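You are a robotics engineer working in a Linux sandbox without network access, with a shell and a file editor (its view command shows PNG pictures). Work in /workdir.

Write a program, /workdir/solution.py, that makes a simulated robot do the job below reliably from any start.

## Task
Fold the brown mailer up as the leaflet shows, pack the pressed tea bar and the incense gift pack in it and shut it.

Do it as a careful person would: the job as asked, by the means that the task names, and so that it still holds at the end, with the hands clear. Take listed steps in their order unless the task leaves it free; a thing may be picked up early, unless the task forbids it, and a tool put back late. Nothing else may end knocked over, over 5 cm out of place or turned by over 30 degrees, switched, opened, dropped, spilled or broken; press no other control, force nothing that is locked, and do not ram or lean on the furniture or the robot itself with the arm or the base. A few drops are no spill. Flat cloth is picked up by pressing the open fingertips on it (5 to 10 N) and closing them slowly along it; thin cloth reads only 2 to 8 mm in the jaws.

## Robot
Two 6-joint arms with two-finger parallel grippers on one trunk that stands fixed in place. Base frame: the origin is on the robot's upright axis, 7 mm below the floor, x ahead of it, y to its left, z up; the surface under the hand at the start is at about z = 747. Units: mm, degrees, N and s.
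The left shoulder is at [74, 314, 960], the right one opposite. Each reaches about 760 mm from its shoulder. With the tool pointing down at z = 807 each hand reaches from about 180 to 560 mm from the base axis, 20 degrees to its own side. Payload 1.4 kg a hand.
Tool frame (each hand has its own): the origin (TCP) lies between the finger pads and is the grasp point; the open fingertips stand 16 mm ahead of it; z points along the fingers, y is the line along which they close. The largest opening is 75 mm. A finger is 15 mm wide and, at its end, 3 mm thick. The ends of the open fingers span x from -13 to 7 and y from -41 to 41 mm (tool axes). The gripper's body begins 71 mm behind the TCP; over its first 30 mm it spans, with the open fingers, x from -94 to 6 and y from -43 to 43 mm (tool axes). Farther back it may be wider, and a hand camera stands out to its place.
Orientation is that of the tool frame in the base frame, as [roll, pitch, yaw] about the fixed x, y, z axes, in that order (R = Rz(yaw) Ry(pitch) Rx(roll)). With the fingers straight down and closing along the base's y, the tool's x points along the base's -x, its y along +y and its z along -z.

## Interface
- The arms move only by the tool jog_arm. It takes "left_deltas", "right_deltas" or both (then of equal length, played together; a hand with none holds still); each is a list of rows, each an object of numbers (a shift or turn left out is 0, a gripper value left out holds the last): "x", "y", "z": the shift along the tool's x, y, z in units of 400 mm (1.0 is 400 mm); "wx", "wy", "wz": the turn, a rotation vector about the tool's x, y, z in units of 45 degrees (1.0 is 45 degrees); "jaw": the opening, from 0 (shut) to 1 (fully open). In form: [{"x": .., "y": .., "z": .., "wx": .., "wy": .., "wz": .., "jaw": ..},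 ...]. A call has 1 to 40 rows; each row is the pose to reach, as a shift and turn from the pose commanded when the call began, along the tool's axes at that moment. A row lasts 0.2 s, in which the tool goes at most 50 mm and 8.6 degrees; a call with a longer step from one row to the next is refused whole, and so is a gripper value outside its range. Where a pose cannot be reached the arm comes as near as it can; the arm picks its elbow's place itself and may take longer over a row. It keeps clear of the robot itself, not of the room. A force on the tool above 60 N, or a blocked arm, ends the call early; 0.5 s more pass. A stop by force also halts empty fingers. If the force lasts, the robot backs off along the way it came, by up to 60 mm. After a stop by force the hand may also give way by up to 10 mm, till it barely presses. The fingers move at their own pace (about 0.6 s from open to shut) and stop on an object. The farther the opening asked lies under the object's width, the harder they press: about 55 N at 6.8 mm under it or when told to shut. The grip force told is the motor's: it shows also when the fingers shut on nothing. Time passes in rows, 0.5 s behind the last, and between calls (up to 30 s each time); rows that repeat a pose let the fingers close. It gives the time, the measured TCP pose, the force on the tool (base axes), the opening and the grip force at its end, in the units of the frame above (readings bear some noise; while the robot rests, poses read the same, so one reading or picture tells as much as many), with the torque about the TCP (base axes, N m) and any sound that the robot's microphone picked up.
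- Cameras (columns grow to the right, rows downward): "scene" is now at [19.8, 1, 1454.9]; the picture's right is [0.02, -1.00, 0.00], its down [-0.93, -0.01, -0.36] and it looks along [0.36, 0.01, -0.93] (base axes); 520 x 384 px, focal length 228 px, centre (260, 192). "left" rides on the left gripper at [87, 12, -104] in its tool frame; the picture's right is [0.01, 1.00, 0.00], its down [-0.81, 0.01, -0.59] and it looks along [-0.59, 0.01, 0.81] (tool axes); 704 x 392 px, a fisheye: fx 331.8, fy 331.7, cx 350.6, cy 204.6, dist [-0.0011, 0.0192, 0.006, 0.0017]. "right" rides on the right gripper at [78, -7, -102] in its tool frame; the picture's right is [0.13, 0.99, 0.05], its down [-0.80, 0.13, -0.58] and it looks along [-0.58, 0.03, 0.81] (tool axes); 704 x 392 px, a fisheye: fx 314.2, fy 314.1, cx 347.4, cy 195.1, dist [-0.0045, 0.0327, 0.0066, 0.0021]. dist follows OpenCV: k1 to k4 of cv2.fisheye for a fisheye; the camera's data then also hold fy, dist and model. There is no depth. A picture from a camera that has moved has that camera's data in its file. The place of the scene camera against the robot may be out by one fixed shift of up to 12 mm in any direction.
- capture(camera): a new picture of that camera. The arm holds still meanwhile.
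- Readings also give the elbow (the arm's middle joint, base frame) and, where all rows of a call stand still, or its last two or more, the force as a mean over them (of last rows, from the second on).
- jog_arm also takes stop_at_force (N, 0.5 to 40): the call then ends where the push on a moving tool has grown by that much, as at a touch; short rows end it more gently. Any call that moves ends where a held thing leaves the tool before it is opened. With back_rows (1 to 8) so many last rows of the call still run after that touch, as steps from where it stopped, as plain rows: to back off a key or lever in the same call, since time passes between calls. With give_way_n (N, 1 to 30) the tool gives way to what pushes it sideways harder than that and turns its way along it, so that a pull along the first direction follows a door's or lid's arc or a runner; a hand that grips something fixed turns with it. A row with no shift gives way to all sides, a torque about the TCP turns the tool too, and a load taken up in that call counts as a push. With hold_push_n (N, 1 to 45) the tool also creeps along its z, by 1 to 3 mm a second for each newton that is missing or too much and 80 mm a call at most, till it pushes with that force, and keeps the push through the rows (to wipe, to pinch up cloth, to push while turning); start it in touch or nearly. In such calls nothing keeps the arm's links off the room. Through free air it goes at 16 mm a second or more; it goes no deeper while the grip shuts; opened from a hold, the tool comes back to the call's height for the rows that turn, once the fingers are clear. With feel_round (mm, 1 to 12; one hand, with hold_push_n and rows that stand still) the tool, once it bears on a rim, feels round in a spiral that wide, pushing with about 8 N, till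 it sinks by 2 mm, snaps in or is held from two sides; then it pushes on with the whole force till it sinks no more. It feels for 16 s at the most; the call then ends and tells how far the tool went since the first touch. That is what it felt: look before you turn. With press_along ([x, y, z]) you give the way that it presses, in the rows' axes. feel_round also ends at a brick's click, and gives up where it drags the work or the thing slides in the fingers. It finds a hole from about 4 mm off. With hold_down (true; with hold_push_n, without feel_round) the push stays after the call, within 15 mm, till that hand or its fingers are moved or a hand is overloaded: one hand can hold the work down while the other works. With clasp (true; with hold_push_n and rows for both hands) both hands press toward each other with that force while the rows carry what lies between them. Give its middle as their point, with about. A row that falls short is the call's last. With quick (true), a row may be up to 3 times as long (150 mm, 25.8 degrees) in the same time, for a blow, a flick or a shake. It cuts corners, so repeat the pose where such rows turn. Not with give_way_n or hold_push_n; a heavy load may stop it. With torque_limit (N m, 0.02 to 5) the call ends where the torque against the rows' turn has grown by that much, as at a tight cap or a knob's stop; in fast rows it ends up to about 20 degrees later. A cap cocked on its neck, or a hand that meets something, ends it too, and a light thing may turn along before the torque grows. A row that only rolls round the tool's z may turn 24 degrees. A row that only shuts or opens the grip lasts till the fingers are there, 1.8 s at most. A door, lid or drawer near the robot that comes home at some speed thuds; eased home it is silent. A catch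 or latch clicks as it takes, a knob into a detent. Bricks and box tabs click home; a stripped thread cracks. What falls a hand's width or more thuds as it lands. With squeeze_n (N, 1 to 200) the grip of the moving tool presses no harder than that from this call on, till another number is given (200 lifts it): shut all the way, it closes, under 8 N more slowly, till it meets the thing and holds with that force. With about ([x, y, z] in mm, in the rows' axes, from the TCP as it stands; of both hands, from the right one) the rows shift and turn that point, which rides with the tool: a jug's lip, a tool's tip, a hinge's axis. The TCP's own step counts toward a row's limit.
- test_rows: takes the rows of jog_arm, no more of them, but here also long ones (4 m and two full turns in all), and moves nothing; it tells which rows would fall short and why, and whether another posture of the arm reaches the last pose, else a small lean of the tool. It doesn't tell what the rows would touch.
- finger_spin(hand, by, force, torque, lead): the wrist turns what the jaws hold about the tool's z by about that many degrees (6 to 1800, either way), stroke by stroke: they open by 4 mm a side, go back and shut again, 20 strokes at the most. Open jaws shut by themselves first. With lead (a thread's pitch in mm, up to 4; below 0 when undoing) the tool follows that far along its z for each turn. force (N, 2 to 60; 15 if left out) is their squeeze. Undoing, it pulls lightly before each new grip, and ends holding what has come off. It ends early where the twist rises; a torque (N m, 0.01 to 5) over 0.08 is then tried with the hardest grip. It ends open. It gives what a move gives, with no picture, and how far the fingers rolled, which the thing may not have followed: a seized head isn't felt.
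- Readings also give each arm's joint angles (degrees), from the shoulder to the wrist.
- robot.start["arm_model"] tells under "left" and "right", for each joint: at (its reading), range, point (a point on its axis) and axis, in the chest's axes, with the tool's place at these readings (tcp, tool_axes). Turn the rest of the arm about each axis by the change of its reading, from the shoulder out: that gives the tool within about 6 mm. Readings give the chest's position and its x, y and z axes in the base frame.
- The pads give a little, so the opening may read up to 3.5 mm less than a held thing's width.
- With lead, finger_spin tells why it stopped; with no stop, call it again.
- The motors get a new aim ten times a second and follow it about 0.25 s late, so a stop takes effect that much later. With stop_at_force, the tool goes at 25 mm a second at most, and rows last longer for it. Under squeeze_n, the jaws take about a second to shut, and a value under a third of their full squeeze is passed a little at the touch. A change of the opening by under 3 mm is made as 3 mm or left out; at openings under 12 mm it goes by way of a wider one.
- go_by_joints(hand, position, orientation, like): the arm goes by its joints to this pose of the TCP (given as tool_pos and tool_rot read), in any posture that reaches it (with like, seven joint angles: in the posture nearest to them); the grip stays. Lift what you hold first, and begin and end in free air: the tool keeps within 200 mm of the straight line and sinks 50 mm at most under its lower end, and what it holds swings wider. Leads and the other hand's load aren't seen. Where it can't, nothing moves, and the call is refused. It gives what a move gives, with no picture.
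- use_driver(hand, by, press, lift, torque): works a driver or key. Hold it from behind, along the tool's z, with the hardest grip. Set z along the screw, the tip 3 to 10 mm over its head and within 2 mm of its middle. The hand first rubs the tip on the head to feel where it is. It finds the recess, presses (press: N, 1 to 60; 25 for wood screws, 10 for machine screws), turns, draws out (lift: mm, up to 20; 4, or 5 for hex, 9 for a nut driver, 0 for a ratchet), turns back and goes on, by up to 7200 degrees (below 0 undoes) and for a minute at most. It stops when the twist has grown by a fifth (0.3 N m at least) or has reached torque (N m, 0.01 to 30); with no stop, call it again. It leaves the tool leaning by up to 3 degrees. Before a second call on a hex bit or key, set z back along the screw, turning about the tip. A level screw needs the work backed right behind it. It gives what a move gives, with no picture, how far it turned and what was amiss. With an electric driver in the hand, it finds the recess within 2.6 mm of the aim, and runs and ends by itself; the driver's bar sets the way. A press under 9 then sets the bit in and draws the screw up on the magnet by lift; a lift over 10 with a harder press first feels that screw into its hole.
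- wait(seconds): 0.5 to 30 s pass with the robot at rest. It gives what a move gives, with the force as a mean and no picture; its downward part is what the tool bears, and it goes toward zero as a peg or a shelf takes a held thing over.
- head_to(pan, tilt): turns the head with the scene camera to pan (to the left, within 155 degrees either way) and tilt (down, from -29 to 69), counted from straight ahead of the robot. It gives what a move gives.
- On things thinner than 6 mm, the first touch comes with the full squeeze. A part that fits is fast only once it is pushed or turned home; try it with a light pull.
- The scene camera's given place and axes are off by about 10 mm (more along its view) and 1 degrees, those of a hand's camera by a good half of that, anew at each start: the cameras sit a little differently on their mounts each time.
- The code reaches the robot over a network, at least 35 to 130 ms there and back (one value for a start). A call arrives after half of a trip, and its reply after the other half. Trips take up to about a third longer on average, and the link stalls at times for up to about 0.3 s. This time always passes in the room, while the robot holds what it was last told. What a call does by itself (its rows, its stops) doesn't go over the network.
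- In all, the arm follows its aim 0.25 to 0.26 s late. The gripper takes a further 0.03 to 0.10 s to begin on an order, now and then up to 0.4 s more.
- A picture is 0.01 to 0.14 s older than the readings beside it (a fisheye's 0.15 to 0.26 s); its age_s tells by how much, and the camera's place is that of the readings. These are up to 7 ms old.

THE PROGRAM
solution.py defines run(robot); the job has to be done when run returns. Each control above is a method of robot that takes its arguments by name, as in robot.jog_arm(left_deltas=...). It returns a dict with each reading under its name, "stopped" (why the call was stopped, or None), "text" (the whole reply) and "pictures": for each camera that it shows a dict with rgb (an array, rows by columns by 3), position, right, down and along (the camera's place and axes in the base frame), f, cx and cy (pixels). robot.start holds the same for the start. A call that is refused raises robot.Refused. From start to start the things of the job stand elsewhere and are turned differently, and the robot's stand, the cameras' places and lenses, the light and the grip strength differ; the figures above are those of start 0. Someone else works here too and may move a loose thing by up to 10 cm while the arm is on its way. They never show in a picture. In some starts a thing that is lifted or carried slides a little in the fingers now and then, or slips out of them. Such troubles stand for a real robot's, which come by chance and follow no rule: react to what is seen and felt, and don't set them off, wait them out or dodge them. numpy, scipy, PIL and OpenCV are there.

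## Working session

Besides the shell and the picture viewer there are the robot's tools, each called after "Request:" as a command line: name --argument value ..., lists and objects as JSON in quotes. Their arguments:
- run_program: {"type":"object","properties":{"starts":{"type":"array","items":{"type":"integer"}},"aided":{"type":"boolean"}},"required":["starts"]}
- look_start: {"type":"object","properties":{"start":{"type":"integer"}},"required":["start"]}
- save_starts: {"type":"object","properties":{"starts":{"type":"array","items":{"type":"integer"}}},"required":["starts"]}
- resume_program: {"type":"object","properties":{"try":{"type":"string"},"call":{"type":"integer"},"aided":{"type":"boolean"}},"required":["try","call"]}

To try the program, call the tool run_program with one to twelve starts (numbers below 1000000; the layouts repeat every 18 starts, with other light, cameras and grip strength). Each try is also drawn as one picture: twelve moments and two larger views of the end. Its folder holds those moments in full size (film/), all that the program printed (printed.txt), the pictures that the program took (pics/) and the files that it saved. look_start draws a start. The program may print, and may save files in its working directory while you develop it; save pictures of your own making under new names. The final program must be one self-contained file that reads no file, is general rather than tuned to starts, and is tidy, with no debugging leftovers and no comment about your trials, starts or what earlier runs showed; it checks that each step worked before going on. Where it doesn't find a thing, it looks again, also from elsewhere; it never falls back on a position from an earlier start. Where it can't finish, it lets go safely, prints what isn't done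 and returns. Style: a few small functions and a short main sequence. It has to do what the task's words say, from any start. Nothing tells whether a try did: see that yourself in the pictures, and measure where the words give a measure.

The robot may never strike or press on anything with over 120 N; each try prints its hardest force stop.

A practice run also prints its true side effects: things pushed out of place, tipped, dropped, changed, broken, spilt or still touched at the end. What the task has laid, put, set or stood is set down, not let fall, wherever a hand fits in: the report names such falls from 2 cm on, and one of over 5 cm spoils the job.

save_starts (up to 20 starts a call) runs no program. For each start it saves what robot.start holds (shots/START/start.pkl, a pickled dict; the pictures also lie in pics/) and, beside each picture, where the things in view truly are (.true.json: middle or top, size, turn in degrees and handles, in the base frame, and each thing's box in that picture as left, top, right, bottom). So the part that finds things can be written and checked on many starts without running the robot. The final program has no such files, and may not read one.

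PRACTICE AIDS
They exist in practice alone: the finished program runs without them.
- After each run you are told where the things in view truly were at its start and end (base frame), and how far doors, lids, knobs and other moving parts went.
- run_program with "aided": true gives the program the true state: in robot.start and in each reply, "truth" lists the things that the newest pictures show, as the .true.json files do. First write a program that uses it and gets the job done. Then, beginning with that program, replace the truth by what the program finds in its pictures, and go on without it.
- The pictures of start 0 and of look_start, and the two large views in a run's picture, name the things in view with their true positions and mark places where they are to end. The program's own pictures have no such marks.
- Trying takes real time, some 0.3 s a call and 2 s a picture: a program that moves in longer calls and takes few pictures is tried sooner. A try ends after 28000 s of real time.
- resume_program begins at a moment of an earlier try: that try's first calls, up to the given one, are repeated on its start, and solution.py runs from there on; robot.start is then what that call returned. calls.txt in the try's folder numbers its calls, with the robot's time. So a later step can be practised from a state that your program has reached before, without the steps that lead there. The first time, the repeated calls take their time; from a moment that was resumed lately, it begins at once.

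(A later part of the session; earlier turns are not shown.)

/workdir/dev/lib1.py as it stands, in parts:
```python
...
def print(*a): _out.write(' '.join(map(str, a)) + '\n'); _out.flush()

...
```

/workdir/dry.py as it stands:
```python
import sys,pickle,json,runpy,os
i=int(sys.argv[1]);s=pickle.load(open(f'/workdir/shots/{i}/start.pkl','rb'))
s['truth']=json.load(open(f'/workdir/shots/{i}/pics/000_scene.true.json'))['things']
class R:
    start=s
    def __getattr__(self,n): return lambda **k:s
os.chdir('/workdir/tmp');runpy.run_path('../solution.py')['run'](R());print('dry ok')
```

```bash
cd /workdir && cat src/7_goods.py src/8_job.py
```

```text
# ---------------------------------------------------------------- handling the cartons

GENTLY = 12.0  # the squeeze on a carton


def see_good(cell, name):
    """Find a carton with the head, or else with the hands' cameras from several places."""
    cell.park()
    good = find_good(cell.view(), name, cell.box.origin[2])
    for x, y, camera in ((300, 400, -X), (360, 400, -Y), (400, 200, -X), (340, 250, Y)):
        if good:
            break
        flips = {arm: vec(1, arm.side, 1) for arm in cell.arms}
        cell.swing({arm: Pose(flip * (x, y, CLEAR - 40), axes(-Z, flip * camera)) for arm, flip in flips.items()}, rest=1)
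        seen = [find_good(cell.view(arm), name, cell.box.origin[2]) for arm in (None, *cell.arms)]
        good = max(filter(None, seen), key=lambda each: each.length * each.width, default=None)
    if not good:
        raise Trouble(f'the {name} is not in sight')
    return good


def taking(good, lean, offset=0.0):
    """The open hand astride a carton, with its camera toward the carton's way."""
    tool = rot(lean * np.cross(Z, good.way)) @ axes(-Z, good.way)
    return Pose(good.middle - offset * good.way + (5 + abs(lean) / 10) * Z, tool)


def pick(cell, name, leans, offset=0.0):
    """Take a carton by its sides and lift it a little. Gives the arm and the lean of its hand."""
    good = see_good(cell, name)

    def worth(arm, way, lean):
        pose = taking(replace(good, way=way), lean, offset)
        return min(room(cell, arm, pose, pose.but(70 * Z)), 8) - abs(lean) / 20 + arm.side * pose.p[1] / 100 - way[0] / 2
    arm, way, lean = max(itertools.product(cell.arms, (good.way, -good.way), leans), key=lambda o: worth(*o))
    good = replace(good, way=way)
    say('pick', name, arm.name, good, lean, room(cell, arm, taking(good, lean, offset)))  #DEV
    cell.swing({arm: taking(good, lean, offset).but(110 * Z)})
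    for _ in range(4):
        cell.move({arm: taking(good, lean, offset).but(70 * Z)}, rest=1)
        before, good = good, find_good(cell.view(arm), name, good.middle[2])
        say('   closer', good)  #DEV
        if not good:
            raise Trouble(f'the {name} is not where it was')
        good = replace(good, way=good.way * np.sign(good.way @ before.way))
        if norm(good.middle - before.middle) < 6:
            break
    pose = taking(good, lean, offset)
    cell.move({arm: [pose.but(35 * Z), pose]}, speed=10)
    cell.grip(arm, 0, GENTLY)
    cell.move({arm: arm.aim.but(22 * Z)}, speed=10)
    still_held(arm, name)
    return arm, lean


def still_held(arm, name):
    say('   gap', arm.read.gap)  #DEV
    if not 25 < arm.read.gap < 60:
        raise Trouble(f'the {name} is not in the hand')


def set_down(cell, arm, name, path):
    """Lower a carton along a path, open the fingers a little and go back the same way."""
    still_held(arm, name)
    cell.move({arm: [pose.but(gap=0) for pose in path]}, speed=10)
    still_held(arm, name)
    gap = arm.read.gap + 8
    cell.move({arm: arm.aim.but(Z, gap=gap)}, speed=30, rest=3, squeeze_n=200)
    cell.move({arm: [pose.but(gap=gap) for pose in path[-2::-1]]}, speed=12)


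def move_aside(cell, name, *needs):
    """Lay a carton where it is out of the way and easy to take again."""
    arm, lean = pick(cell, name, (0, 15, -15, 30, -30))
    table = cell.table
    place = table.place_near((390, 410 * arm.side), (table.to_edge, 80), (table.to_leaflet, 130), *needs)
    poses = [taking(Good(vec(*place, cell.box.origin[2]), rot(turn * Z) @ -X, 0, 0), lean) for turn in (0, 45, -45, 90, -90)]
    pose = max(poses, key=lambda each: min(room(cell, arm, each, each.but(50 * Z)), 6))
    say('aside', pose.p, pose.R[:, 0])  #DEV
    cell.swing({arm: pose.but(25 * Z, gap=0)})
    set_down(cell, arm, name, [pose.but(25 * Z), pose.but(-Z)])


def lay_in(cell, name, path, forward):
    """Lay a carton across the tray, along a path of (v, z)."""
    box = cell.box
    arm, _ = pick(cell, name, (0,), 18)
    side = -arm.side

    def at(u, v, z):
        return box.hand(vec(side * u, v, z), rot(forward * X) @ axes(-Z, side * X))
    cell.swing({arm: at(210, path[0][0], 35)})
    still_held(arm, name)
    cell.move({arm: [at(200, *path[0]), at(-30, *path[0])]}, speed=20)
    set_down(cell, arm, name, [at(-30, *point) for point in path])
    cell.move({arm: arm.aim.but(box.axes @ vec(side * 200, -20, 20))})


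# ---------------------------------------------------------------- the job

TRIES = 4


def get_ready(cell):
    """Find the blank, calibrate on it, and choose where to turn it and where to work on it."""
    cell.note(cell.robot.head_to(pan=0, tilt=HEAD_TILT))
    cell.park()
    cell.find_blank()
    cell.survey(FIRST_LOOKS + MORE_LOOKS)
    table = cell.table = Table(cell.view(), cell.box)
    central, off_beam = (-abs(GROUND[..., 1]), -24), (2 * GROUND[..., 0], 2 * 384)
    for_wrists = cv2.erode(table.to_leaflet, np.ones((300 // CELL, 1))), 200
    cell.turning_place = table.place_near((385, 0), central, (table.to_edge, 125), (table.to_leaflet, RADIUS + 20))
    cell.work_place = table.place_near((396, 0), central, (table.to_edge, 85), off_beam, for_wrists) + (MIDDLE[1], 0)
    say('places', cell.turning_place, cell.work_place)  #DEV


def make_room(cell):
    """Move the cartons aside if they lie where the blank or the hands will pass."""
    box, sideways = cell.box, cell.box.placed(cell.turning_place, 180 * round(cell.box.angle['base'] / 180))
    busy = footprint(*way_to(box, cell.turning_place, cell.turning_place, sideways.angle['base']),
                     *way_to(sideways, cell.turning_place, cell.work_place, AWAY))
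    for name, other in ((TEA, INCENSE), (INCENSE, TEA)):
        for _ in range(TRIES):
            good = see_good(cell, name)
            easy = max(room(cell, arm, taking(replace(good, way=way), 0, 18).but(up * Z) )
                       for arm in cell.arms for way in (good.way, -good.way) for up in (0,)) > 12
            say('good', name, good, easy, sample(busy, (good.middle[:2] - GROUND[0, 0]) / CELL))  #DEV
            if easy and sample(busy, (good.middle[:2] - GROUND[0, 0]) / CELL) > 110:
                break
            with cell.mishaps():
                move_aside(cell, name, (busy, 135), (norm(GROUND - see_good(cell, other).middle[:2]), 150))
        else:
            raise Trouble(f'the {name} cannot be moved aside')
    cell.park()
    cell.look()


def fold(cell, move, expected, yaw=None, slack=12):
    """Make a move until the creases are seen to stand about as expected."""
    for attempt in range(TRIES):
        if yaw is not None:
            carry(cell, yaw)
        with cell.mishaps():
            move(cell)
        cell.look(expected)
        if all(cell.box.angle[name] > angle - slack - 3 * attempt for name, angle in expected.items()):
            return
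    raise Trouble('the card does not stay folded')


def fold_front_and_back(cell):
    def reach_and_raise(cell):
        for _ in range(TRIES):
            if max(option[0] for option in front_options(cell, cell.box)) > 7:
                break
            shove(cell)
            cell.look()
        raise_front(cell)
    sideways = 180 * round(cell.box.angle['base'] / 180)
    fold(cell, reach_and_raise, {'front': 62}, slack=16)
    mark(cell, 'front')  #DEV
    fold(cell, overfold_front, {'front': 82}, sideways)
    mark(cell, 'side')  #DEV
    fold(cell, raise_back, {'back': 60}, sideways, slack=16)
    fold(cell, overfold_back, {'front': 86, 'back': 79}, sideways, slack=7)
    mark(cell, 'back')  #DEV


def fold_ears(cell):
    def move(cell):
        hold(cell, cell.arm_on(-side), vec(-35 * side, -24, BOARD), leaning(cell.box, -side * X, 20, 12))
        for name in ('back ear', 'front ear'):
            if cell.box.angle[name, side] < 76:
                fold_ear(cell, name, side)
        let_go(cell, cell.arm_on(-side))
    for side in (1, -1):
        fold(cell, move, {('back ear', side): 86, ('front ear', side): 86}, AWAY)
    mark(cell, 'ears')  #DEV


def close_side(cell, side, first):
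    """Raise a side flap, roll it in and press it home, while the other hand holds the other side."""
    box, arm, holder = cell.box, cell.arm_on(side), cell.arm_on(-side)
    if box.on(('inner', side), side * 221, 0)[2] < 15 and box.angle['outer', side] < 20:
        get_under(cell, side)
    else:
        cell.approach({arm: Hinge(box, ('outer', side), -10, forward=15).tip(150, 12, 48)})
    (press_ears if first else press_home)(cell, -side)
    cell.glance(arm, {'front': 87, 'back': 84})
    if box.angle['outer', side] < 82:
        raise_side(cell, side)
    if first:
        cell.move({holder: holder.aim.but(-Z, gap=26)}, speed=2)
    if box.angle['outer', side] < 82:
        roll_side(cell, side)
    press_home(cell, side)
    let_go(cell, arm, holder)


def close_sides(cell):
    for side in (1, -1):
        for _ in range(TRIES):
            carry(cell, AWAY)
            clicks = cell.clicks
            with cell.mishaps():
                close_side(cell, side, side == 1)
            cell.look(dict.fromkeys([('outer', side), ('top', side), ('inner', side), 'front', 'back'], 90))
            if cell.clicks > clicks and cell.box.angle['outer', side] > 82:
                break
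        else:
            raise Trouble('the tabs of a side wall do not go into their slots')
        mark(cell, 'side%d' % side)  #DEV


def pack(cell, name):
    path, forward = {TEA: (((-2, 98), (24, 17)), 18), INCENSE: (((-24, 90), (-24, 60), (-18, 11)), -4)}[name]
    for _ in range(TRIES):
        with cell.mishaps():
            lay_in(cell, name, path, forward)
        cell.look()
        place = (see_good(cell, name).middle - cell.box.origin) @ cell.box.axes
        say('packed at', place)  #DEV
        if abs(place[0]) < 60 and abs(place[1]) < 45:
            mark(cell, name[:3])  #DEV
            return
    raise Trouble(f'the {name} is not in the mailer')


def fold_wings_and_tuck(cell):
    def wing(cell):
        press_home(cell, -side)
        fold_wing(cell, side)
        let_go(cell, cell.arm_on(-side))
    for side in (1, -1):
        fold(cell, wing, {('wing', side): 85}, AWAY)
    mark(cell, 'wings')  #DEV
    fold(cell, fold_tuck, {'tuck': 54}, AWAY, slack=20)
    mark(cell, 'tuck')  #DEV


STEPS = (
    ('find the blank', get_ready),
    ('make room for it', make_room),
    ('fold up the front and back walls', fold_front_and_back),
    ('fold in the ears', fold_ears),
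    ('roll the side walls over them', close_sides),
    (f'pack the {TEA}', lambda cell: pack(cell, TEA)),
    (f'pack the {INCENSE}', lambda cell: pack(cell, INCENSE)),
    ('fold the wings and the tuck flap', fold_wings_and_tuck),
    ('shut the lid', lambda cell: fold(cell, shut_lid, {'lid': 91, 'tuck': 88}, AWAY, slack=6)),
)


def run(robot):
    cell = Cell(robot)
    for done, (_, step) in enumerate(STEPS):
        try:
            step(cell)
        except (Trouble, robot.Refused) as trouble:
            print(f'Stopped: {trouble}. Not done:', '; '.join(name for name, _ in STEPS[done:]))
            cell.back_off()
            break
    with cell.mishaps():
        cell.park()
```

```bash
cd /workdir && cat src/4_vision.py
```

```text
# ---------------------------------------------------------------- pictures

# The outline of a finger as its camera sees it, from the middle of its tip's inner edge.
FINGER = vec((-55.9, 2.1, -60), (-6.3, -0.5, -2), (5.8, 0, -0.3), (7, 2.5, -0.8),
             (7.8, 6.8, -29.2), (9.1, 23.2, -71.8))
TEA, INCENSE = 'pressed tea bar', 'incense gift pack'
THICK = 17.0  # of either carton
CELL = 4  # mm to a cell of the maps of the table
GROUND = np.dstack(np.meshgrid(np.arange(-200, 1040, CELL), np.arange(-900, 900, CELL)))


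def sample(image, pixels):
    """The image's values at an array of (column, row)."""
    pixels = np.atleast_2d(pixels).astype(np.float32)
    grid = pixels.reshape(len(pixels), -1, 2)
    values = cv2.remap(image, grid, None, cv2.INTER_CUBIC, borderMode=cv2.BORDER_REPLICATE)
    return values.reshape(pixels.shape[:-1] + image.shape[2:])


def block(*spans):
    return vec(*itertools.product(*spans))


def filled(shape, outline):
    """The mask that the mailer's panels cover, from the pixels of their rim points."""
    mask = np.zeros(shape, np.uint8)
    for panel in np.split(np.round(4 * outline).astype(np.int32), np.flatnonzero(np.diff(RIM_PANEL)) + 1):
        cv2.fillPoly(mask, [panel], 1, shift=2)
    return mask


def distance_to(mask):
    return CELL * cv2.distanceTransform((mask == 0).astype(np.uint8), cv2.DIST_L2, 0).clip(0, 999)


def hand_parts(pose):
    """The fingers, body and camera of a hand, each as the corners of a convex piece."""
    finger = np.r_[block((-7, 7), (0, 3), (0,)), block((-70, 9), (0, 26), (-72, -84))]
    parts = [(finger + Y * pose.gap / 2) * (1, side, 1) for side in (1, -1)]
    parts += [block((-94, 9), (-45, 45), (-78, -125)), block((-78, -10), (-34, 34), (-125, -225))]
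    parts += [block((0, 105), (-22, 22), (-105, -150))]
    return [pose.p + part @ pose.R.T for part in parts]


def arm_parts(arm, pose):
    """The upper arm, the forearm, the wrist and the motor that stands out from the wrist."""
    joints, spindles, _, _ = arm.chain(arm.solve(pose))
    ball = 33 * unit(block(*[(-1, 0, 1)] * 3))
    motor = [joints[4] + arm.side * spindles[4] * out for out in (55, 85)]
    return [np.r_[a + ball, b + ball] for a, b in [*zip(joints[1:4], joints[2:5]), motor]]


class View:
    """A picture, with the best knowledge of where it was taken from."""

    def __init__(self, picture):
        self.lens = {key: value for key, value in picture.items() if key != 'rgb'}
        self.eye = vec(*picture['position'])
        self.axes = np.c_[picture['right'], picture['down'], picture['along']]
        self.rgb = cv2.GaussianBlur(picture['rgb'].astype(np.float32), (0, 0), 0.7) + 6
        red, green, blue = cv2.split(np.log(self.rgb))
        self.warmth = red - blue
        self.tint = {TEA: green - np.maximum(red, blue), INCENSE: np.minimum(red, blue) - green}
        self.hidden = (self.rgb.max(2) < 14).astype(np.uint8)
        self.hidden[[0, -1]] = self.hidden[:, [0, -1]] = 1
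        self.on_table = np.ones_like(self.hidden)
        self.pivot, self.doubt = self.eye, np.zeros(6)

    def project(self, points):
        lens, local = self.lens, (points - self.eye) @ self.axes
        off = norm(local[..., :2]) + 1e-9
        angle = np.arctan2(off, local[..., 2])
        if 'dist' in lens:
            angle = np.minimum(angle, 1.8)
            radius = angle * np.polyval([*lens['dist'][::-1], 1], angle ** 2)
        else:
            radius = np.tan(np.minimum(angle, 1.5))
        focal = vec(lens['f'], lens.get('fy', lens['f']))
        return local[..., :2] * (radius / off)[..., None] * focal + (lens['cx'], lens['cy'])

    def across(self, points, ways, outward):
        """Edges in the picture: their pixels, their normals, and pixels per mm outward."""
        pixels = self.project(points)
        normals = unit(self.project(points + 0.1 * ways) - pixels)[:, ::-1] * (1, -1)
        scale = dot(normals, self.project(points + 0.1 * outward) - pixels) / 0.1
        return pixels, normals * np.sign(scale)[:, None], abs(scale)

    def hide(self, corners):
        """Mark what a convex piece of the robot covers."""
        points = (corners[:, None] + corners[None]).reshape(-1, 3) / 2
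        points = points[unit(points - self.eye) @ self.axes[:, 2] > 0]
        if len(points) > 2:
            cv2.fillConvexPoly(self.hidden, cv2.convexHull(self.project(points).astype(np.int32)), 1)

    def shows(self, pixels, margin=4):
        grown = cv2.dilate(self.hidden, np.ones((2 * margin + 1,) * 2))
        return sample(grown.astype(np.float32), pixels) < 0.5

    def from_above(self, image, height, grid=GROUND):
        """The image laid out on a level plane, and which of that the view shows."""
        pixels = self.project(np.dstack([grid, np.full(grid.shape[:2], height)]))
        return sample(image, pixels), self.shows(pixels, 1)

    def shadow(self, points, height):
        """Where the rays through points meet a level plane."""
        rays = points - self.eye
        return self.eye[:2] + rays[:, :2] * (height - self.eye[2]) / rays[:, 2:]

    def nudge(self, change):
        turn = rot(change[3:])
        self.eye = self.pivot + change[:3] + turn @ (self.eye - self.pivot)
        self.axes, self.pivot = turn @ self.axes, self.pivot + change[:3]

    def learn_colours(self, mailer):
        """Scale the picture's warmth so that the table reads 0 and the card 1."""
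        around = self.project(mailer.origin + block(range(-260, 261, 10), range(-260, 261, 10), (0,)))
        seen = sample(self.warmth, around[self.shows(around, 8)].reshape(-1, 2).tolist() + [(0, 0)])
        cold, warm = np.percentile(seen, (5, 97))
        for _ in range(3):
            middle = (cold + warm) / 2
            cold, warm = np.median(seen[seen <= middle]), np.percentile(seen[seen >= middle], 70)
        self.cold, self.card = cold, ((self.warmth - cold) / max(warm - cold, 0.5)).astype(np.float32)
        self.card[np.maximum(*self.tint.values()) > 0.14] = 0.6
        self.vote = (4 * (self.card - 0.6)).clip(-1, np.float32(0.7) * self.on_table) * (self.hidden == 0)


def match_rims(view, mailer, rims, reach):
    """Find the card's outline against the table near where the model has it.

    Gives the numbers of the rim points found, their outward directions, the pixels per mm
    that way, and by how many pixels each has to move outward.
    """
    points, ways, normals, _ = rims
    rays = unit(points - view.eye)
    outward = unit(np.cross(ways, rays))
    outward *= np.sign(dot(outward, np.cross(ways, normals)))[:, None]
    points = points + normals * BOARD / 2 * np.sign(dot(normals, outward))[:, None]
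    pixels, across, scale = view.across(points, ways, outward)
    beyond = points + outward * np.maximum(vec(1, 4)[:, None], vec(1, 3.5)[:, None] / (scale + 0.01))[..., None]
    free = np.isinf(mailer.depth(view.eye, unit(beyond - view.eye))).all(0)
    chosen = np.flatnonzero(free & view.shows(pixels))
    if not len(chosen):
        return chosen, outward[chosen], scale[chosen], scale[chosen]
    offsets = np.arange(-reach - 3, reach + 3.01, 0.25)
    lines = pixels[chosen, None] + across[chosen, None] * offsets[:, None]
    card = sample(view.card, lines)
    brown = sample(view.rgb[..., 0] - np.float32(np.exp(view.cold)) * view.rgb[..., 2], lines)
    drop = (brown[:, 8:-16] - brown[:, 16:-8]) * (card[:, :-24] > 0.7) * (abs(card[:, 24:]) < 0.25)
    drop *= view.shows(lines[:, 12:-12], 2) * (1 - 0.5 * abs(offsets[12:-12]) / reach)
    found = drop.max(1) > 4
    chosen = chosen[found]
    return chosen, outward[chosen], scale[chosen], offsets[12:-12][drop[found].argmax(1)]


def fit(mailer, views, doubt, reaches=(20, 14, 9, 6, 4, 3)):
    """Move the model, and each view within its own doubt, until their outlines agree.

    doubt holds how far the origin and the angles may be off. Gives the number of rim points
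    that agree, and the doubt that is left.
    """
    doubts = np.concatenate([doubt] + [view.doubt for view in views])
    moved = np.zeros(len(doubts))
    for view in views:
        view.learn_colours(mailer)
    for reach in reaches:
        rims, rows, misses, widths = mailer.rims(), [], [], []
        for k, view in enumerate(views):
            near = reach if 'dist' in view.lens else max(reach / 3, 1.5)
            chosen, outward, scale, miss = match_rims(view, mailer, rims, near)
            row = np.zeros((len(chosen), len(doubts)))
            row[:, :len(doubt)] = np.einsum('nij,nj->ni', rims[3][chosen], outward)
            lever = np.radians(np.cross(rims[0][chosen] - view.pivot, outward))
            row[:, len(doubt) + 6 * k:][:, :6] = -np.c_[outward, lever]
            rows.append(row * scale[:, None] * doubts)
            misses.append(miss)
            widths.append(np.full(len(miss), near / 4))
        rows, misses, widths = np.vstack(rows), np.concatenate(misses), np.concatenate(widths)
        step = np.zeros(len(doubts))
        for _ in range(8):
            weights = 0.3 / (widths ** 2 + (rows @ step - misses) ** 2)
            system = rows.T @ (rows * weights[:, None]) + np.eye(len(doubts))
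            step = np.linalg.solve(system, rows.T @ (weights * misses) - moved)
        moved += step
        change = step * doubts
        mailer.origin = mailer.origin + change[:3]
        mailer.angle = {name: mailer.angle[name] + by for name, by in zip(NAMES, change[3:])}
        for view, by in zip(views, change[len(doubt):].reshape(-1, 6)):
            view.nudge(by)
    left = np.sqrt(np.diag(np.linalg.inv(system))) * doubts
    return int((abs(rows @ step - misses) < 1.5 * widths).sum()), left[:len(doubt)]


def doubts(place=0.0, yaw=0.0, angles=(), others=0.0, height=0.0):
    return vec(place, place, height, yaw, *(dict(angles).get(name, others) for name in NAMES[1:]))


def search_place(view, mailer, turns):
    """Search the head's picture for the mailer as it is folded. Gives a score and the mailer."""
    half, height, found = 90, mailer.origin[2], []
    view.learn_colours(mailer)
    votes = np.prod(view.from_above(view.vote, height), 0, np.float32)
    places = GROUND[half:-half, half:-half]
    unlikely = np.minimum(norm(places - mailer.origin[:2]) / 400, 0.03)
    for turn in turns:
        other = mailer.folded({'base': wrap(mailer.angle['base'] + turn)})
        shadow = view.shadow(other.outline(), height) - other.origin[:2]
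        inside = filled((2 * half + 1,) * 2, shadow / CELL + half).astype(np.float32)
        ring = cv2.dilate(inside, np.ones((11, 11))) - inside
        shape = (inside / inside.sum() - ring / ring.sum()) / 1.7
        scores = cv2.matchTemplate(votes, shape, cv2.TM_CCORR) - unlikely - min(abs(turn) / 400, 0.02)
        other.origin[:2] = places.reshape(-1, 2)[scores.argmax()]
        found.append((scores.max(), other))
    return max(found, key=lambda each: each[0])


def search_folds(views, mailer, expected):
    """Fold the model so that it covers the card in the views best, favouring what is expected."""
    scales = [(norm(view.eye - mailer.origin) / view.lens['f']) ** 2 for view in views]

    def worth(other):
        outline = other.outline()
        covered = sum(scale * (view.vote * filled(view.vote.shape, view.project(outline))).sum()
                      for view, scale in zip(views, scales))
        return covered - 5 * sum(min(abs(other.angle[name] - angle), 60) for name, angle in expected.items())
    for view in views:
        view.learn_colours(mailer)
    mailer = max((mailer.folded({name: share * angle + (1 - share) * mailer.angle[name]
                                 for name, angle in expected.items()}) for share in np.linspace(0, 1, 7)), key=worth)
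    for name in expected:
        angles = [mailer.angle[name], *range(-7, 141, 7)]
        mailer = max((mailer.folded({name: angle}) for angle in angles), key=worth)
    return mailer


def missing(view, mailer):
    """The area (mm2) in which the view shows the table where the model has card."""
    view.learn_colours(mailer)
    scale = norm(view.eye - mailer.origin) / view.lens['f']
    inside = cv2.erode(filled(view.card.shape, view.project(mailer.outline())), np.ones((1 + 2 * round(6 / scale),) * 2))
    return scale ** 2 * np.sum(inside & (view.card < 0.25) & (view.hidden == 0))


def estimate(views, mailer, expected, turns):
    """The mailer as the head's and the hands' views show it, or None where they don't agree."""
    _, found = max((search_place(views[0], mailer.folded(folds), turns) for folds in ({}, expected)),
                   key=lambda each: each[0])
    expected = {name: mailer.angle[name] for name in ('lid', 'tuck')} | expected
    guesses, results = [mailer], []
    if norm(found.origin - mailer.origin) > 9 or abs(wrap(found.angle['base'] - mailer.angle['base'])) > 3:
        guesses.append(found.folded(mailer.angle | {'base': found.angle['base']}))
    for guess in guesses:
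        for reaches in ((30, 20, 14, 9, 6), (14, 9, 6, 4, 3)):
            guess = search_folds(views, guess, expected)
            count, _ = fit(guess, views, doubts(8, 3, others=4), reaches)
        results.append((count, guess))
    count, best = max(results, key=lambda each: each[0])
    best.quality = count, [round(missing(view, best)) for view in views]  #DEV
    return best if count > 200 and missing(views[0], best) < 2500 else None


@dataclass(frozen=True)
class Good:
    """A small carton: the middle of its underside, and the way and sizes in which it lies."""
    middle: np.ndarray
    way: np.ndarray
    length: float
    width: float


def find_good(view, name, table):
    """Find a carton by its colour; its footprint lies within its shadows on two planes."""
    tint = view.tint[name] * (view.hidden == 0)
    coarse, shown = view.from_above(tint, table + THICK)
    coarse = cv2.GaussianBlur(coarse.clip(0) * shown, (0, 0), 1.5) * (abs(GROUND - (430, 0)) < (330, 750)).all(2)
    if coarse.max() < 0.14:
        return None
    grid = GROUND.reshape(-1, 2)[coarse.argmax()] + np.dstack(np.meshgrid(*[np.arange(-140, 141)] * 2))
    fine, shown = view.from_above(tint, table + THICK, grid)
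    mask = cv2.morphologyEx(((fine > 0.55 * coarse.max()) & shown).astype(np.uint8), cv2.MORPH_OPEN, np.ones((2, 2)))
    labels = cv2.connectedComponents(cv2.dilate(mask, np.ones((11, 11))))[1]
    points = grid[(labels == labels[140, 140]) & (mask > 0)]
    if len(points) < 500:
        return None
    top = cv2.convexHull(points.astype(np.float32))[:, 0]
    bottom = view.shadow(np.c_[top, np.full(len(top), table + THICK)], table).astype(np.float32)
    area, common = cv2.intersectConvexConvex(top, bottom)
    if not 600 < area < 7500:
        return None
    middle, sizes, yaw = cv2.minAreaRect(common)
    return Good(vec(*middle, table), rot((yaw + 90 * (sizes[1] > sizes[0])) * Z) @ X, max(sizes), min(sizes))


def footprint(*mailers):
    """A map of how far each place lies from the card."""
    return distance_to(sum(filled(GROUND.shape[:2], (mailer.outline()[:, :2] - GROUND[0, 0]) / CELL)
                           for mailer in mailers))


class Table:
    """The free table top: its outline, and maps of the distances to its edge and to the leaflet."""

    def __init__(self, view, mailer):
        view.learn_colours(mailer)
        height, apart = mailer.origin[2], footprint(mailer)
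        (card, shown), (light, _) = (view.from_above(image, height) for image in (view.card, view.rgb.min(2)))
        bare = distance_to(distance_to(~shown | (abs(card) > 0.24)) > 6) <= 6
        _, labels, sizes, _ = cv2.connectedComponentsWithStats(np.uint8(bare | (apart < 16)))
        hull = cv2.convexHull(np.argwhere((bare & (labels == 1 + sizes[1:, 4].argmax())).T))
        top = cv2.fillConvexPoly(np.zeros(bare.shape, np.uint8), hull, 1)
        pale = shown & ~bare & (apart > 12) & (GROUND[..., 0] > 400) & (light > 1.3 * np.median(light[apart == 0]))
        pale = cv2.morphologyEx(np.uint8(pale), cv2.MORPH_CLOSE, np.ones((3, 3)))
        _, labels, sizes, _ = cv2.connectedComponentsWithStats(pale)
        self.to_edge, self.to_leaflet = distance_to(top == 0), distance_to(pale & (sizes[labels, 4] > 400))
        contours, _ = cv2.findContours(top & (self.to_leaflet > 8), cv2.RETR_EXTERNAL, cv2.CHAIN_APPROX_NONE)
        outline = GROUND[0, 0] + CELL * max(contours, key=cv2.contourArea)[:, 0]
        self.outline = np.c_[outline, np.full(len(outline), height)]

    def place_near(self, ideal, *needs):
        """The place nearest to the ideal one that best meets needs of (distance map, distance)."""
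        short = sum((least - distances).clip(0) for distances, least in needs)
        return GROUND.reshape(-1, 2)[(norm(GROUND - ideal) + 3 * short).argmin()].astype(float)


def find_mount(view, gap):
    """Correct a hand camera's place in its tool's axes, from the outline of the open fingers."""
    points, ways = [], []
    for side in (1, -1):
        corners = (FINGER + Y * gap / 2) * (1, side, 1)
        for a, b, count in zip(corners, corners[1:], (12, 3, 2, 8, 10)):
            points += list(np.linspace(a, b, count + 2)[1:-1])
            ways += [side * unit(b - a)] * count
    points, ways = np.array(points), np.array(ways)
    outward = unit(np.cross(ways, points - view.eye))
    light = view.rgb.max(2)
    shifts = block(*[np.arange(-19.2, 19.3, 1.6)] * 3)
    pixels, across = view.project(points - shifts[:, None]), view.across(points, ways, outward)[1]
    smooth = cv2.GaussianBlur(np.log(light + 14), (0, 0), 1.5)
    scores = np.tanh(4 * (sample(smooth, pixels + 3 * across) - sample(smooth, pixels - 3 * across)))
    eye, turn, change = view.eye, view.axes, np.r_[shifts[scores.mean(1).argmax()], 0, 0, 0]

    def misses(change, goals=0.0):
        view.eye, view.axes = eye + change[:3], turn @ rot(change[3:])
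        return np.r_[dot(view.project(points) - goals, across) / 0.4, change / vec(5, 5, 5, 0.4, 0.4, 0.4)]
    for reach in (5, 3, 2):
        misses(change)
        offsets = np.arange(-reach - 1, reach + 1.01, 0.125)
        lines = view.project(points)[:, None] + across[:, None] * offsets[:, None]
        values = sample(light, lines)
        goals = lines[np.arange(len(lines)), 8 + (values[:, 16:] - values[:, :-16]).argmax(1)]
        change = least_squares(misses, change, args=(goals,), loss='cauchy', f_scale=reach).x
    return eye + change[:3], turn @ rot(change[3:])
```

```bash
cd /workdir && cat tmp/dry.py; cat tmp/ed.py; cat dev/hooks.py; cat dev/full.py; cat o a
```

```text
import sys; sys.path[:0]=['dev','tmp']
from geo import *
from m3 import start_view
import core,inspect
from scipy.spatial import cKDTree
VERB=len(sys.argv)>2
core.say=(lambda *a:print('   ',*a)) if VERB else (lambda *a:print('   ',*a) if a[0] in('places','MISHAP','shove','pry','push') else None); core.snap=core.mark=lambda *a:None
FEET=[((577,241),(640,-175)),((619,200),(626,-210)),((685,112),(735,-305)),((650,95),(608,-322)),((626,402),(668,-14)),((598,385),(735,0)),((634,-49),(463,-433)),((640,262),(689,-154)),((633,228),(598,-185)),((685,-80),(647,-514)),((692,252),(755,-157)),((703,157),(843,-220)),((622,101),(675,-350)),((710,182),(762,-238)),((647,-77),(619,-500)),((605,402),(622,-35)),((797,105),(818,-315)),((696,175),(745,-245))]
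def tent(k,z):
    a,b=[vec(*p,z) for p in FEET[k]]; n=np.cross(unit(a-b),Z)
    return ConvexHull(vec(a,b,a+193*n,b+193*n,a+96*n+265*Z,b+96*n+265*Z)).equations
def pts(parts):
    return np.vstack([(p[:,None]*s+p[None]*(1-s)).reshape(-1,3) for p in parts for s in (0,.25,.5)])
def armpts(a,pose):
    return np.vstack([np.linspace(p[:27],p[27:],6).reshape(-1,3) for p in arm_parts(a,pose)[1:]])
class Rob:
    class Refused(Exception): pass
class Dry(Cell):
    def __init__(s,k):
        T=truth(k); m=T['brown mailer']; z=m['foot_top_z'][0]; s.robot=Rob; s.clicks=0
        s.left,s.right=s.arms=(L,R); s.box=Mailer((*m['centre'][:2],z),m['yaw']); s.log={}; s.untouched=False
        for a in s.arms: a.aim=a.read=s.rest_pose(a)
        v=start_view(pickle.load(open(f'shots/{k}/start.pkl','rb'))); v.doubt=vec(10,10,14,1,1,1); fit(s.box,[v],doubts(),(45,30,20,12,6,4,3)); s.v=v
        s.tent=tent(k,z); s.k=k
        s.goods={n:Good(vec(*T[n]['centre'][:2],z),rot(T[n]['yaw']*Z)@X,*T[n]['size'][:2]) for n in (TEA,INCENSE)}
    def view(s,arm=None): return s.v
    def put(s,name,key,val):
        d=s.log.setdefault(name,{}); d[key]=min(d.get(key,(999,'')),(val,s.info))
    def play(s,tracks,**k):
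        names=[f.function for f in inspect.stack(0)]
        name='/'.join(n for n in names[::-1] if n not in('play','move','swing','approach','grip','<module>','<lambda>','fold','job') and not n.startswith(('fold_front_','close_sides','fold_ears','fold_wings','pack','make_room')))
        for row in zip(*tracks.values()):
            P={a:a.aim for a in s.arms}
            for a,(q,aim) in zip(tracks,row):
                a.aim=aim; a.read=aim.but(gap=aim.gap or (45 if any(n in names for n in('pick','set_down','lay_in','move_aside')) else 58 if 'pry' in names else 9)); P[a]=a.nominal(q).but(gap=a.read.gap)
                s.info=f'{a.name[0]}{P[a].p.round().astype(int)} f{norm(aim.push[:3]):.0f} {names[1]}'
                s.put(name,'margin',min((q-LIMITS[0]).min(),(LIMITS[1]-q).min(),q[2]-30))
                o=a.order(q,np.zeros(6),aim); H=pts(hand_parts(o)); s.put(name,'beam',norm(np.maximum(np.maximum(vec(0,-420,830)-H,H-vec(178,420,890)),0)).min())
                qq=a.solve(o); s.put(name,'cmd',min((qq-LIMITS[0]).min(),(LIMITS[1]-qq).min()))
                H=np.r_[pts(hand_parts(P[a])),armpts(a,P[a])]
                s.put(name,'leaflet',(H@s.tent[:,:3].T+s.tent[:,3]).max(1).min()); s.put(name,'wall',600-abs(H[:,1]).max())
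                if not any(n in names for n in('pick','set_down','lay_in','move_aside')):
                    for g in s.goods.values():
                        l=(H-g.middle)@np.c_[g.way,np.cross(Z,g.way),Z]; s.put(name,'good',(abs(l)-(g.length/2,g.width/2,17)).max(1).min())
            if norm(P[L].p-P[R].p)<330:
                A,B=[np.r_[pts(hand_parts(P[a])),armpts(a,P[a])] for a in s.arms]; s.put(name,'arms',cKDTree(A).query(B,distance_upper_bound=60)[0].min())
    def wait(s,t): s.clicks+=1
    def insist(s,*a): pass
    def glance(s,*a): pass
    def back_off(s): raise Trouble('mishap')
    def find_blank(s): raise StopIteration
    def look(s,expected=()):
        Cell.look(s,expected); s.untouched=False
core.estimate=lambda views,m,e,t:m.folded(e)
core.find_good=lambda v,n,z:c.goods[n]
_sd=core.set_down
def set_down(cell,arm,name,path):
    _sd(cell,arm,name,path); cell.goods[name]=replace(cell.goods[name],middle=vec(*path[-1].p[:2],cell.box.origin[2]),way=unit(path[-1].R[:,0]*(1,1,0)))
core.set_down=set_down
_sh=core.shove
def shove(cell):
    _sh(cell); cell.box.origin[0]+=25*np.sign(380-cell.box.at(0,-80,0)[0])
core.shove=shove
_w=core.way_to
def way_to(*a):
    r=_w(*a)
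    if inspect.stack(0)[1].function=='carry':
      for b in r:
        H=b.outline(); c.put('blank','leaflet',(H@c.tent[:,:3].T+c.tent[:,3]).max(1).min())
    return r
core.way_to=way_to
LIM=dict(margin=0,cmd=.2,beam=1,leaflet=20,wall=-120,good=10,arms=12)
def job(k):
    global c
    c=Dry(k); print('LAYOUT',k)
    try: c.survey(FIRST_LOOKS+MORE_LOOKS)
    except StopIteration: pass
    c.survey=c.find_blank=c.note=lambda *a:None; Rob.head_to=lambda **k:None
    T0=Table(c.v,c.box); G=np.dstack([GROUND,np.full(GROUND.shape[:2],c.box.origin[2]+1)]); T0.to_edge=T0.to_edge+200*(k in(8,16)); T0.to_leaflet=distance_to((G@c.tent[:,:3].T+c.tent[:,3]).max(2)<0); core.Table=lambda *a:T0
    try:
        for n,f in STEPS[:STOP]: f(c)
    except Trouble as e: print('  TROUBLE',n,e)
    for n,d in c.log.items():
        bad=' '.join(f'{k}:{v:.0f}({i})' for k,(v,i) in d.items() if v<LIM[k])
        if bad: print('  ',n,bad)
import os
STOP=int(os.environ.get('STOP',99))
for k in eval(sys.argv[1]): job(k)
V='src/4_vision.py'; C='src/5_cell.py'; M='src/6_moves.py'; G='src/7_goods.py'; J='src/8_job.py'; A='src/2_arm.py'; B='src/3_mailer.py'; H='dev/hooks.py'
def sub(f,a,b,n=1):
    s=open(f).read(); assert s.count(a)>=1,(f,a)
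    if n==1: assert s.count(a)==1,(f,a,s.count(a))
    open(f,'w').write(s.replace(a,b))
def between(f,a,b,new):
    s=open(f).read(); i=s.index(a); j=s.index(b,i+1) if b else len(s)
    open(f,'w').write(s[:i]+new+s[j:])
# ---------------------------------------------------------------- DEV HOOKS
import pickle, base64, zlib, traceback, time, builtins, sys, types
np.set_printoptions(precision=1, suppress=True, linewidth=200)
_out = open('out.txt', 'w')
_all = open('all.txt', 'w')
def say(*a, loud=True):
    for f in (_out, _all)[not loud:]: f.write(' '.join('%.1f' % x if isinstance(x, float) else str(x) for x in a) + '\n'); f.flush()
TN = {'front wall': 'front', 'back wall': 'back', 'lid': 'lid', 'tuck flap': 'tuck'}
for _s, _k in (('left', -1), ('right', 1)):
    for _a, _b in (('front ear', 'front ear'), ('back ear', 'back ear'), ('outer wall', 'outer'), ('wall top', 'top'), ('inner wall', 'inner'), ('lid wing', 'wing')): TN[_s + ' ' + _a] = (_b, _k)
def sn(n): return {'front': 'F', 'back': 'B', 'lid': 'Lid', 'tuck': 'Tk', 'base': 'yaw'}[n] if isinstance(n, str) else 'LR'[n[1] > 0] + ''.join(w[0] for w in n[0].split())
def angs(a): return ' '.join('%s=%.0f' % (sn(n), a[n]) for n in NAMES if n in a and abs(a[n]) > 1.5)
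class Spy:
    def __init__(s, robot):
        s.r = robot; s.n = 0; s.start = robot.start; s.Refused = robot.Refused; s.T = {}; s.A = {}; s.pics = []; s.c = None; s.verbose = 0; s.shown = {}; s.take(robot.start)
    def take(s, r):
        new = {}
        for t in r.get('truth', []):
            s.T[t['name']] = t
            if 'now' in t: new[TN[t['name'][13:]]] = t['now']
        m = s.T.get('brown mailer')
        for wall, end in (('front', -1), ('back', 1)):
            for t in r.get('truth', []):
                if wall not in new and t['name'].endswith(wall + ' ear') and m and m['tilt'] < 1:
                    ax = np.array(t['axis']) @ rot(m['yaw'] * Z); ax = ax * (1 if ax[2] > 0 else -1)
                    if ax[2] > .2: new[wall] = atan2d(ax[2], end * ax[1])
        s.A |= new
        m = s.T.get('brown mailer')
        if m: new['M'] = (int(m['centre'][0]), int(m['centre'][1]), int(m['centre'][2]), int(m['yaw']), m['tilt'])
        for k, n in (('T', TEA), ('I', INCENSE)):
            if n in s.T: t = s.T[n]; new[k] = (*map(round, t['centre']), round(t['yaw']), t.get('tilt'))
        ch = {k: v for k, v in new.items() if (v != s.shown.get(k) if k in ('M', 'T', 'I') else abs(v - s.shown.get(k, 0)) > .7)}
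        s.shown |= ch
        return ' '.join('%s%s' % (k, v) if k in ('M', 'T', 'I') else '%s=%.0f' % (sn(k), v) for k, v in ch.items())
    def __getattr__(s, name):
        def call(**kw):
            r = getattr(s.r, name)(**kw); s.n += 1; tr = s.take(r)
            if name == 'capture': s.pics.append((s.n, kw['camera'], r['pictures'][kw['camera']]))
            ex = [l for l in r['text'].split('\n') if not l.startswith(('left_', 'right_', 'left joints', 'right joints', 'chest', 'head', 'clock', 'stops so'))] if name != 'capture' else []
            if ex or name != 'capture' or tr:
                o = []
                if s.c and s.c.box and name == 'jog_arm':
                    s.c.note(r); b = s.c.box
                    for a in s.c.arms:
                        if a.name + '_deltas' in kw: o.append('%s%s F%s g%.1f/%.0f' % (a.name[0], (a.pose.p - b.origin) @ b.axes, (np.array(r[a.name + '_force']) @ b.axes).round().astype(int), a.read.gap, r[a.name+'_gripper_force']))
                say(s.n, *o, '|', tr, *ex, loud=bool(ex or s.verbose))
            return r
        return call
FITS = []
_fit = fit
def fit(mailer, views, doubt, *a):
    before = (mailer.origin.copy(), dict(mailer.angle)); vs = [(v.lens, v.eye, v.axes, v.pivot, v.doubt, np.packbits(v.hidden), v.raw) for v in views]
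    r = _fit(mailer, views, doubt, *a)
    FITS.append(dict(n=SPY.n, before=before, after=(mailer.origin.copy(), dict(mailer.angle)), views=vs, poses=[(v.eye, v.axes) for v in views], doubt=doubt, args=a, truth=dict(SPY.A), T=SPY.T.get('brown mailer'), result=r))
    return r
_vi = View.__init__
def _init(s, p): _vi(s, p); s.raw = p['rgb']
View.__init__ = _init
def pack_state(c):
    P = lambda p: None if p is None else (p.p, p.R, p.gap, p.push)
    d = {k: v for k, v in c.__dict__.items() if k not in ('robot', 'left', 'right', 'arms', 'reply', 'box', 'surveys', 'table')}
    return dict(d=d, table=c.table and (c.table.to_edge.clip(0,250).astype(np.uint8), (c.table.to_leaflet/2).clip(0,250).astype(np.uint8), c.table.outline), box=c.box and (c.box.origin, c.box.angle), surveys=[(p, [(a.name, q, w, P(s)) for a, q, w, s in S]) for p, S in c.surveys], A=SPY.A, T=SPY.T,
                arms=[(a.errors, a.way, a.mount, P(a.aim), P(a.command), a.adrift) for a in c.arms], n=SPY.n)
def mark(c, name):
    c.wait(0.5); say('MARK', name, SPY.n); pickle.dump(pack_state(c), open(f'state_{name}.pkl', 'wb'))
def restore(c):
    s = pickle.loads(zlib.decompress(base64.b64decode(STATE))); c.__dict__ |= s['d']; SPY.n += s['n']; SPY.A = s['A'] | SPY.A; SPY.T = s['T'] | SPY.T
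    c.box = Mailer(s['box'][0], 0); c.box.angle = s['box'][1]
    if s.get('table'): c.table = Table.__new__(Table); c.table.to_edge, c.table.to_leaflet, c.table.outline = s['table'][0].astype(np.float32), 2 * s['table'][1].astype(np.float32), s['table'][2]
    c.surveys = [(p, [(getattr(c, a), q, w, Pose(*x)) for a, q, w, x in S]) for p, S in s['surveys']]
    for a, (e, w, m, aim, cmd, ad) in zip(c.arms, s['arms']): a.errors, a.way, a.mount, a.aim, a.command, a.adrift = e, w, m, Pose(*aim), Pose(*cmd), ad
def snap(c, *cams):
    for k in cams: c.robot.capture(camera={'s': 'scene', 'l': 'left', 'r': 'right'}[k]); say('  pic', len(SPY.pics) - 1, k, loud=False)
def run(robot):
    global SPY
    SPY = Spy(robot); c = SPY.c = Cell(SPY)
    try:
        if STATE: restore(c)
        trial(c)
    except Exception: say(traceback.format_exc())
    finally:
        say('END', SPY.n, '| true', angs(SPY.A)); pickle.dump((SPY.pics, FITS, LOOKS), open('log.pkl', 'wb'))
def report(c):
    m = SPY.T.get('brown mailer'); b = c.box
    if not m: return say('  look', SPY.n, 'pics', len(SPY.pics) - 3, b.quality, b.origin[:2], angs(b.angle))
    d = {n: b.angle[n] - SPY.A[n] for n in SPY.A if abs(b.angle[n] - SPY.A[n]) > 4}
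    new = {n: a for n, a in SPY.A.items() if abs(a - LAST.get(n, 0)) > 1.5}; LAST.update(new)
    say('  look', SPY.n, 'pics', len(SPY.pics) - 3, b.quality, b.origin[:2], '%.0f' % b.angle['base'], 'err', b.origin[:2] - m['centre'][:2], '%.1f' % wrap(b.angle['base'] - m['yaw']), angs(d), '| true', angs(new))
LAST = {}; LOOKS = []
_look = Cell.look
def look(c, expected=()):
    v, SPY.verbose = SPY.verbose, 0
    try: _look(c, expected); report(c)
    finally: SPY.verbose = v
Cell.look = look
_est = estimate
def estimate(views, mailer, expected, turns):
    rec = dict(n=SPY.n, before=(mailer.origin.copy(), dict(mailer.angle)), expected=expected, turns=turns, views=[(v.lens, v.eye, v.axes, v.pivot, v.doubt, np.packbits(v.hidden), v.raw, np.packbits(v.on_table)) for v in views], truth=dict(SPY.A), T=SPY.T.get('brown mailer'))
    r = _est(views, mailer, expected, turns); rec['after'] = r and (r.origin.copy(), dict(r.angle)); LOOKS.append(rec)
    if not r: say('  NO ESTIMATE', SPY.n, len(SPY.pics) - 3)
    return r
LOUD = set()
def _wrap(name):
    f = globals()[name]
    def g(c, *a, **k):
        if name in LOUD or name in TOP: say('>', name, *[getattr(x, 'name', x) for x in a if isinstance(x, (int, str, Arm))], '@%d' % SPY.n)
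        v = SPY.verbose; SPY.verbose = v or name in LOUD
        try: return f(c, *a, **k)
        finally: SPY.verbose = v
    globals()[name] = g
TOP = 'raise_side raise_front overfold_front raise_back overfold_back fold_ear get_under roll_side press_ears press_home lay_in move_aside fold_wing fold_tuck shut_lid'.split()
for _n in TOP + ['pry', 'hold', 'carry']: _wrap(_n)
def steps(c, a=0, b=99):
    for name, step in STEPS[a:b]:
        say('==', name, 't', c.reply['clock']); step(c)
        if name == 'find the blank':
            m = SPY.T.get('brown mailer'); say('cal', m and c.box.origin - m['centre'], [len(s) for _, s in c.surveys], np.sqrt((c.misses[22:].reshape(-1, 6) ** 2).mean(0))); mark(c, 'cal')
        if name == 'make room for it': mark(c, 'room')
def trial(c):
    steps(c); c.park(); c.wait(20); snap(c,'s')
#!/bin/bash
# o [run-prefix] [tail] : logs of the last (or given) batch
p=${1:--}; [ "$p" = - ] && p=$(ls /workdir/runs | sort | tail -1 | cut -c1-3); date
for d in /workdir/runs/$p*; do echo "#### $d"; tail -n ${2:-200} $d/out.txt | cut -c1-260; done
#!/bin/bash
awk -v a=$2 -v b=$3 '$1+0>0{n=$1} n>=a&&n<=b' /workdir/runs/$1*/all.txt | cut -c1-200 | sed 's/  */ /g;s/\[ /[/g'
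```

```bash
cd /workdir && cp -r src tmp/src_ctx5 && time python3 tmp/dry.py "[0,3,6,13,15,16]" 2>&1 | cut -c1-250
```

```text
LAYOUT 0
    places [352. -16.] [430.   0.]
    pry left [ 75.  -54.    1.5] [-1.  0.  0.] 10.68237316614298
    push left [-30.  -54.    1.5] [-1.  0.  0.] 0
   reach_and_raise/raise_front/pry beam:0(l[244 -13 747] f20 move)
   blank leaflet:-1(r[ 356 -217  897] f0 swing)
   carry/look/look/withdraw margin:-8(r[ 342 -250  830] f0 move) cmd:-0(r[ 342 -223  830] f0 move)
   carry/look/look margin:-4(r[ 345 -256  836] f0 swing) cmd:0(r[ 345 -256  836] f0 swing)
LAYOUT 3
    places [376.   0.] [438.   0.]
    shove right [224.  30.   0.] [-1. -0. -0.] 35 16.833333333333332
    pry right [-75.  -54.    1.5] [1. 0. 0.] 31.6193436225426
    push left [-75.  -54.    1.5] [-1.  0.  0.] 8
   look/look beam:0(r[ 308 -333  825] f0 swing)
   reach_and_raise/raise_front/let_go beam:0(r[ 313 -233  815] f0 move)
   blank leaflet:17(r[ 332 -414  891] f0 swing)
   carry margin:-3(r[337 104 815] f0 move)
LAYOUT 6
    places [372.   4.] [426.  24.]
    pry left [ 75.  -54.    1.5] [1. 0. 0.] 8.089897715038255
    push left [ 75.  -54.    1.5] [1. 0. 0.] 0
   look/look beam:0(r[ 305 -244  832] f0 swing)
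   reach_and_raise/raise_front/hold beam:0(r[361   7 745] f21 move)
   reach_and_raise/raise_front/let_go margin:-1(r[301 -14 832] f0 move) beam:0(r[361   7 745] f21 move) cmd:0(r[301 -14 832] f0 move)
   blank leaflet:20(r[ 405 -325  892] f0 swing)
   raise_back leaflet:17(r[ 347 -232  746] f0 move)
   fold_ear leaflet:20(r[ 478 -156  795] f0 swing)
   wing/fold_wing leaflet:6(r[ 469 -142  845] f0 swing)
LAYOUT 13
    places [384.   8.] [438.   0.]
    pry left [-75.  -54.    1.5] [1. 0. 0.] 18.150219403818895
    push left [-30.  -54.    1.5] [1. 0. 0.] 8
  TROUBLE fold up the front and back walls the left hand cannot reach [320. 188. 825.]
   blank leaflet:2(r[ 450 -222  892] f0 swing)
   carry/look/look/withdraw margin:-10(l[320 188 825] f0 move) cmd:0(l[320 159 825] f0 move)
LAYOUT 15
    places [360.  -4.] [438.   0.]
    shove right [190. -51.   0.] [0. 1. 0.] 65 15.833333333333334
    pry right [ 75.  -54.    1.5] [1. 0. 0.] 18.930497685757786
    push left [-30.  -54.    1.5] [-1.  0.  0.] 8
  TROUBLE fold up the front and back walls the right hand cannot reach [ 328. -241.  830.]
   reach_and_raise/raise_front/pry beam:0(r[ 255 -109  748] f25 move)
   blank leaflet:14(r[ 366 -310  897] f0 swing)
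   carry/look/look/withdraw margin:-13(r[ 328 -241  830] f0 move) cmd:-0(r[ 328 -189  830] f0 move)
LAYOUT 16
    places [384.   0.] [438.   0.]
    pry right [ 75.  -54.    1.5] [-1.  0.  0.] 17.015304282934196
    push right [ 30.  -54.    1.5] [1. 0. 0.] 8
  TROUBLE fold up the front and back walls the right hand cannot reach [ 320. -180.  825.]
   carry/look/look/withdraw margin:-8(r[ 320 -180  825] f0 move) cmd:-0(r[ 320 -151  825] f0 move)
real	0m24.090s
user	0m24.207s
sys	0m0.104s
```

```bash
cd /workdir && python3 - <<'E'
import json,glob
for k in range(18):
    f=glob.glob(f'shots/{k}/pics/*scene.true.json')[0]
    T={t['name']:t for t in json.load(open(f))} if isinstance(json.load(open(f)),list) else None
    if T is None:
        d=json.load(open(f)); print(d.keys()); T={t['name']:t for t in d[[k for k in d if isinstance(d[k],list)][0]]}
    m=T['brown mailer']; print(k,[round(x) for x in m['centre']],round(m['yaw']),[(n[:3],[round(x) for x in T[n]['centre'][:2]],round(T[n]['yaw'])) for n in ('pressed tea bar','incense gift pack')])
E
```

```text
dict_keys(['time_s', 'things'])
0 [326, 63, 749] -89 [('pre', [373, 350], -83), ('inc', [337, -251], 53)]
dict_keys(['time_s', 'things'])
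1 [406, -38, 742] 14 [('pre', [395, -266], 169), ('inc', [306, 420], -38)]
dict_keys(['time_s', 'things'])
2 [444, -54, 750] -170 [('pre', [344, 205], -137), ('inc', [316, -364], -124)]
dict_keys(['time_s', 'things'])
3 [305, -127, 742] -110 [('pre', [335, -452], -140), ('inc', [317, 190], 128)]
dict_keys(['time_s', 'things'])
4 [379, 63, 745] -4 [('pre', [388, -111], -11), ('inc', [397, 395], 4)]
dict_keys(['time_s', 'things'])
5 [474, 10, 732] 140 [('pre', [391, -323], 26), ('inc', [259, 338], 53)]
dict_keys(['time_s', 'things'])
6 [414, -38, 744] 109 [('pre', [328, -416], 93), ('inc', [479, 216], -154)]
dict_keys(['time_s', 'things'])
7 [358, -38, 736] -77 [('pre', [445, -325], -177), ('inc', [237, 241], -143)]
dict_keys(['time_s', 'things'])
8 [322, -92, 735] -136 [('pre', [378, -376], -60), ('inc', [276, 143], -17)]
dict_keys(['time_s', 'things'])
9 [399, -64, 736] 174 [('pre', [393, 139], -65), ('inc', [228, -560], 153)]
dict_keys(['time_s', 'things'])
10 [409, -34, 750] -145 [('pre', [349, 276], 57), ('inc', [490, -360], 176)]
dict_keys(['time_s', 'things'])
11 [386, -73, 741] -76 [('pre', [614, -383], -92), ('inc', [452, 282], 163)]
dict_keys(['time_s', 'things'])
12 [407, -257, 749] 19 [('pre', [368, -503], 9), ('inc', [320, 243], 13)]
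dict_keys(['time_s', 'things'])
13 [443, 61, 744] -100 [('pre', [401, 354], -172), ('inc', [426, -336], -45)]
dict_keys(['time_s', 'things'])
14 [350, -173, 736] 170 [('pre', [458, 106], -69), ('inc', [494, -427], -48)]
dict_keys(['time_s', 'things'])
15 [311, -31, 749] -88 [('pre', [225, 351], -180), ('inc', [577, -173], 33)]
dict_keys(['time_s', 'things'])
16 [481, -144, 743] -88 [('pre', [489, -467], 70), ('inc', [410, 185], 140)]
dict_keys(['time_s', 'things'])
17 [395, 37, 735] -88 [('pre', [402, 321], -76), ('inc', [464, -356], -45)]
```

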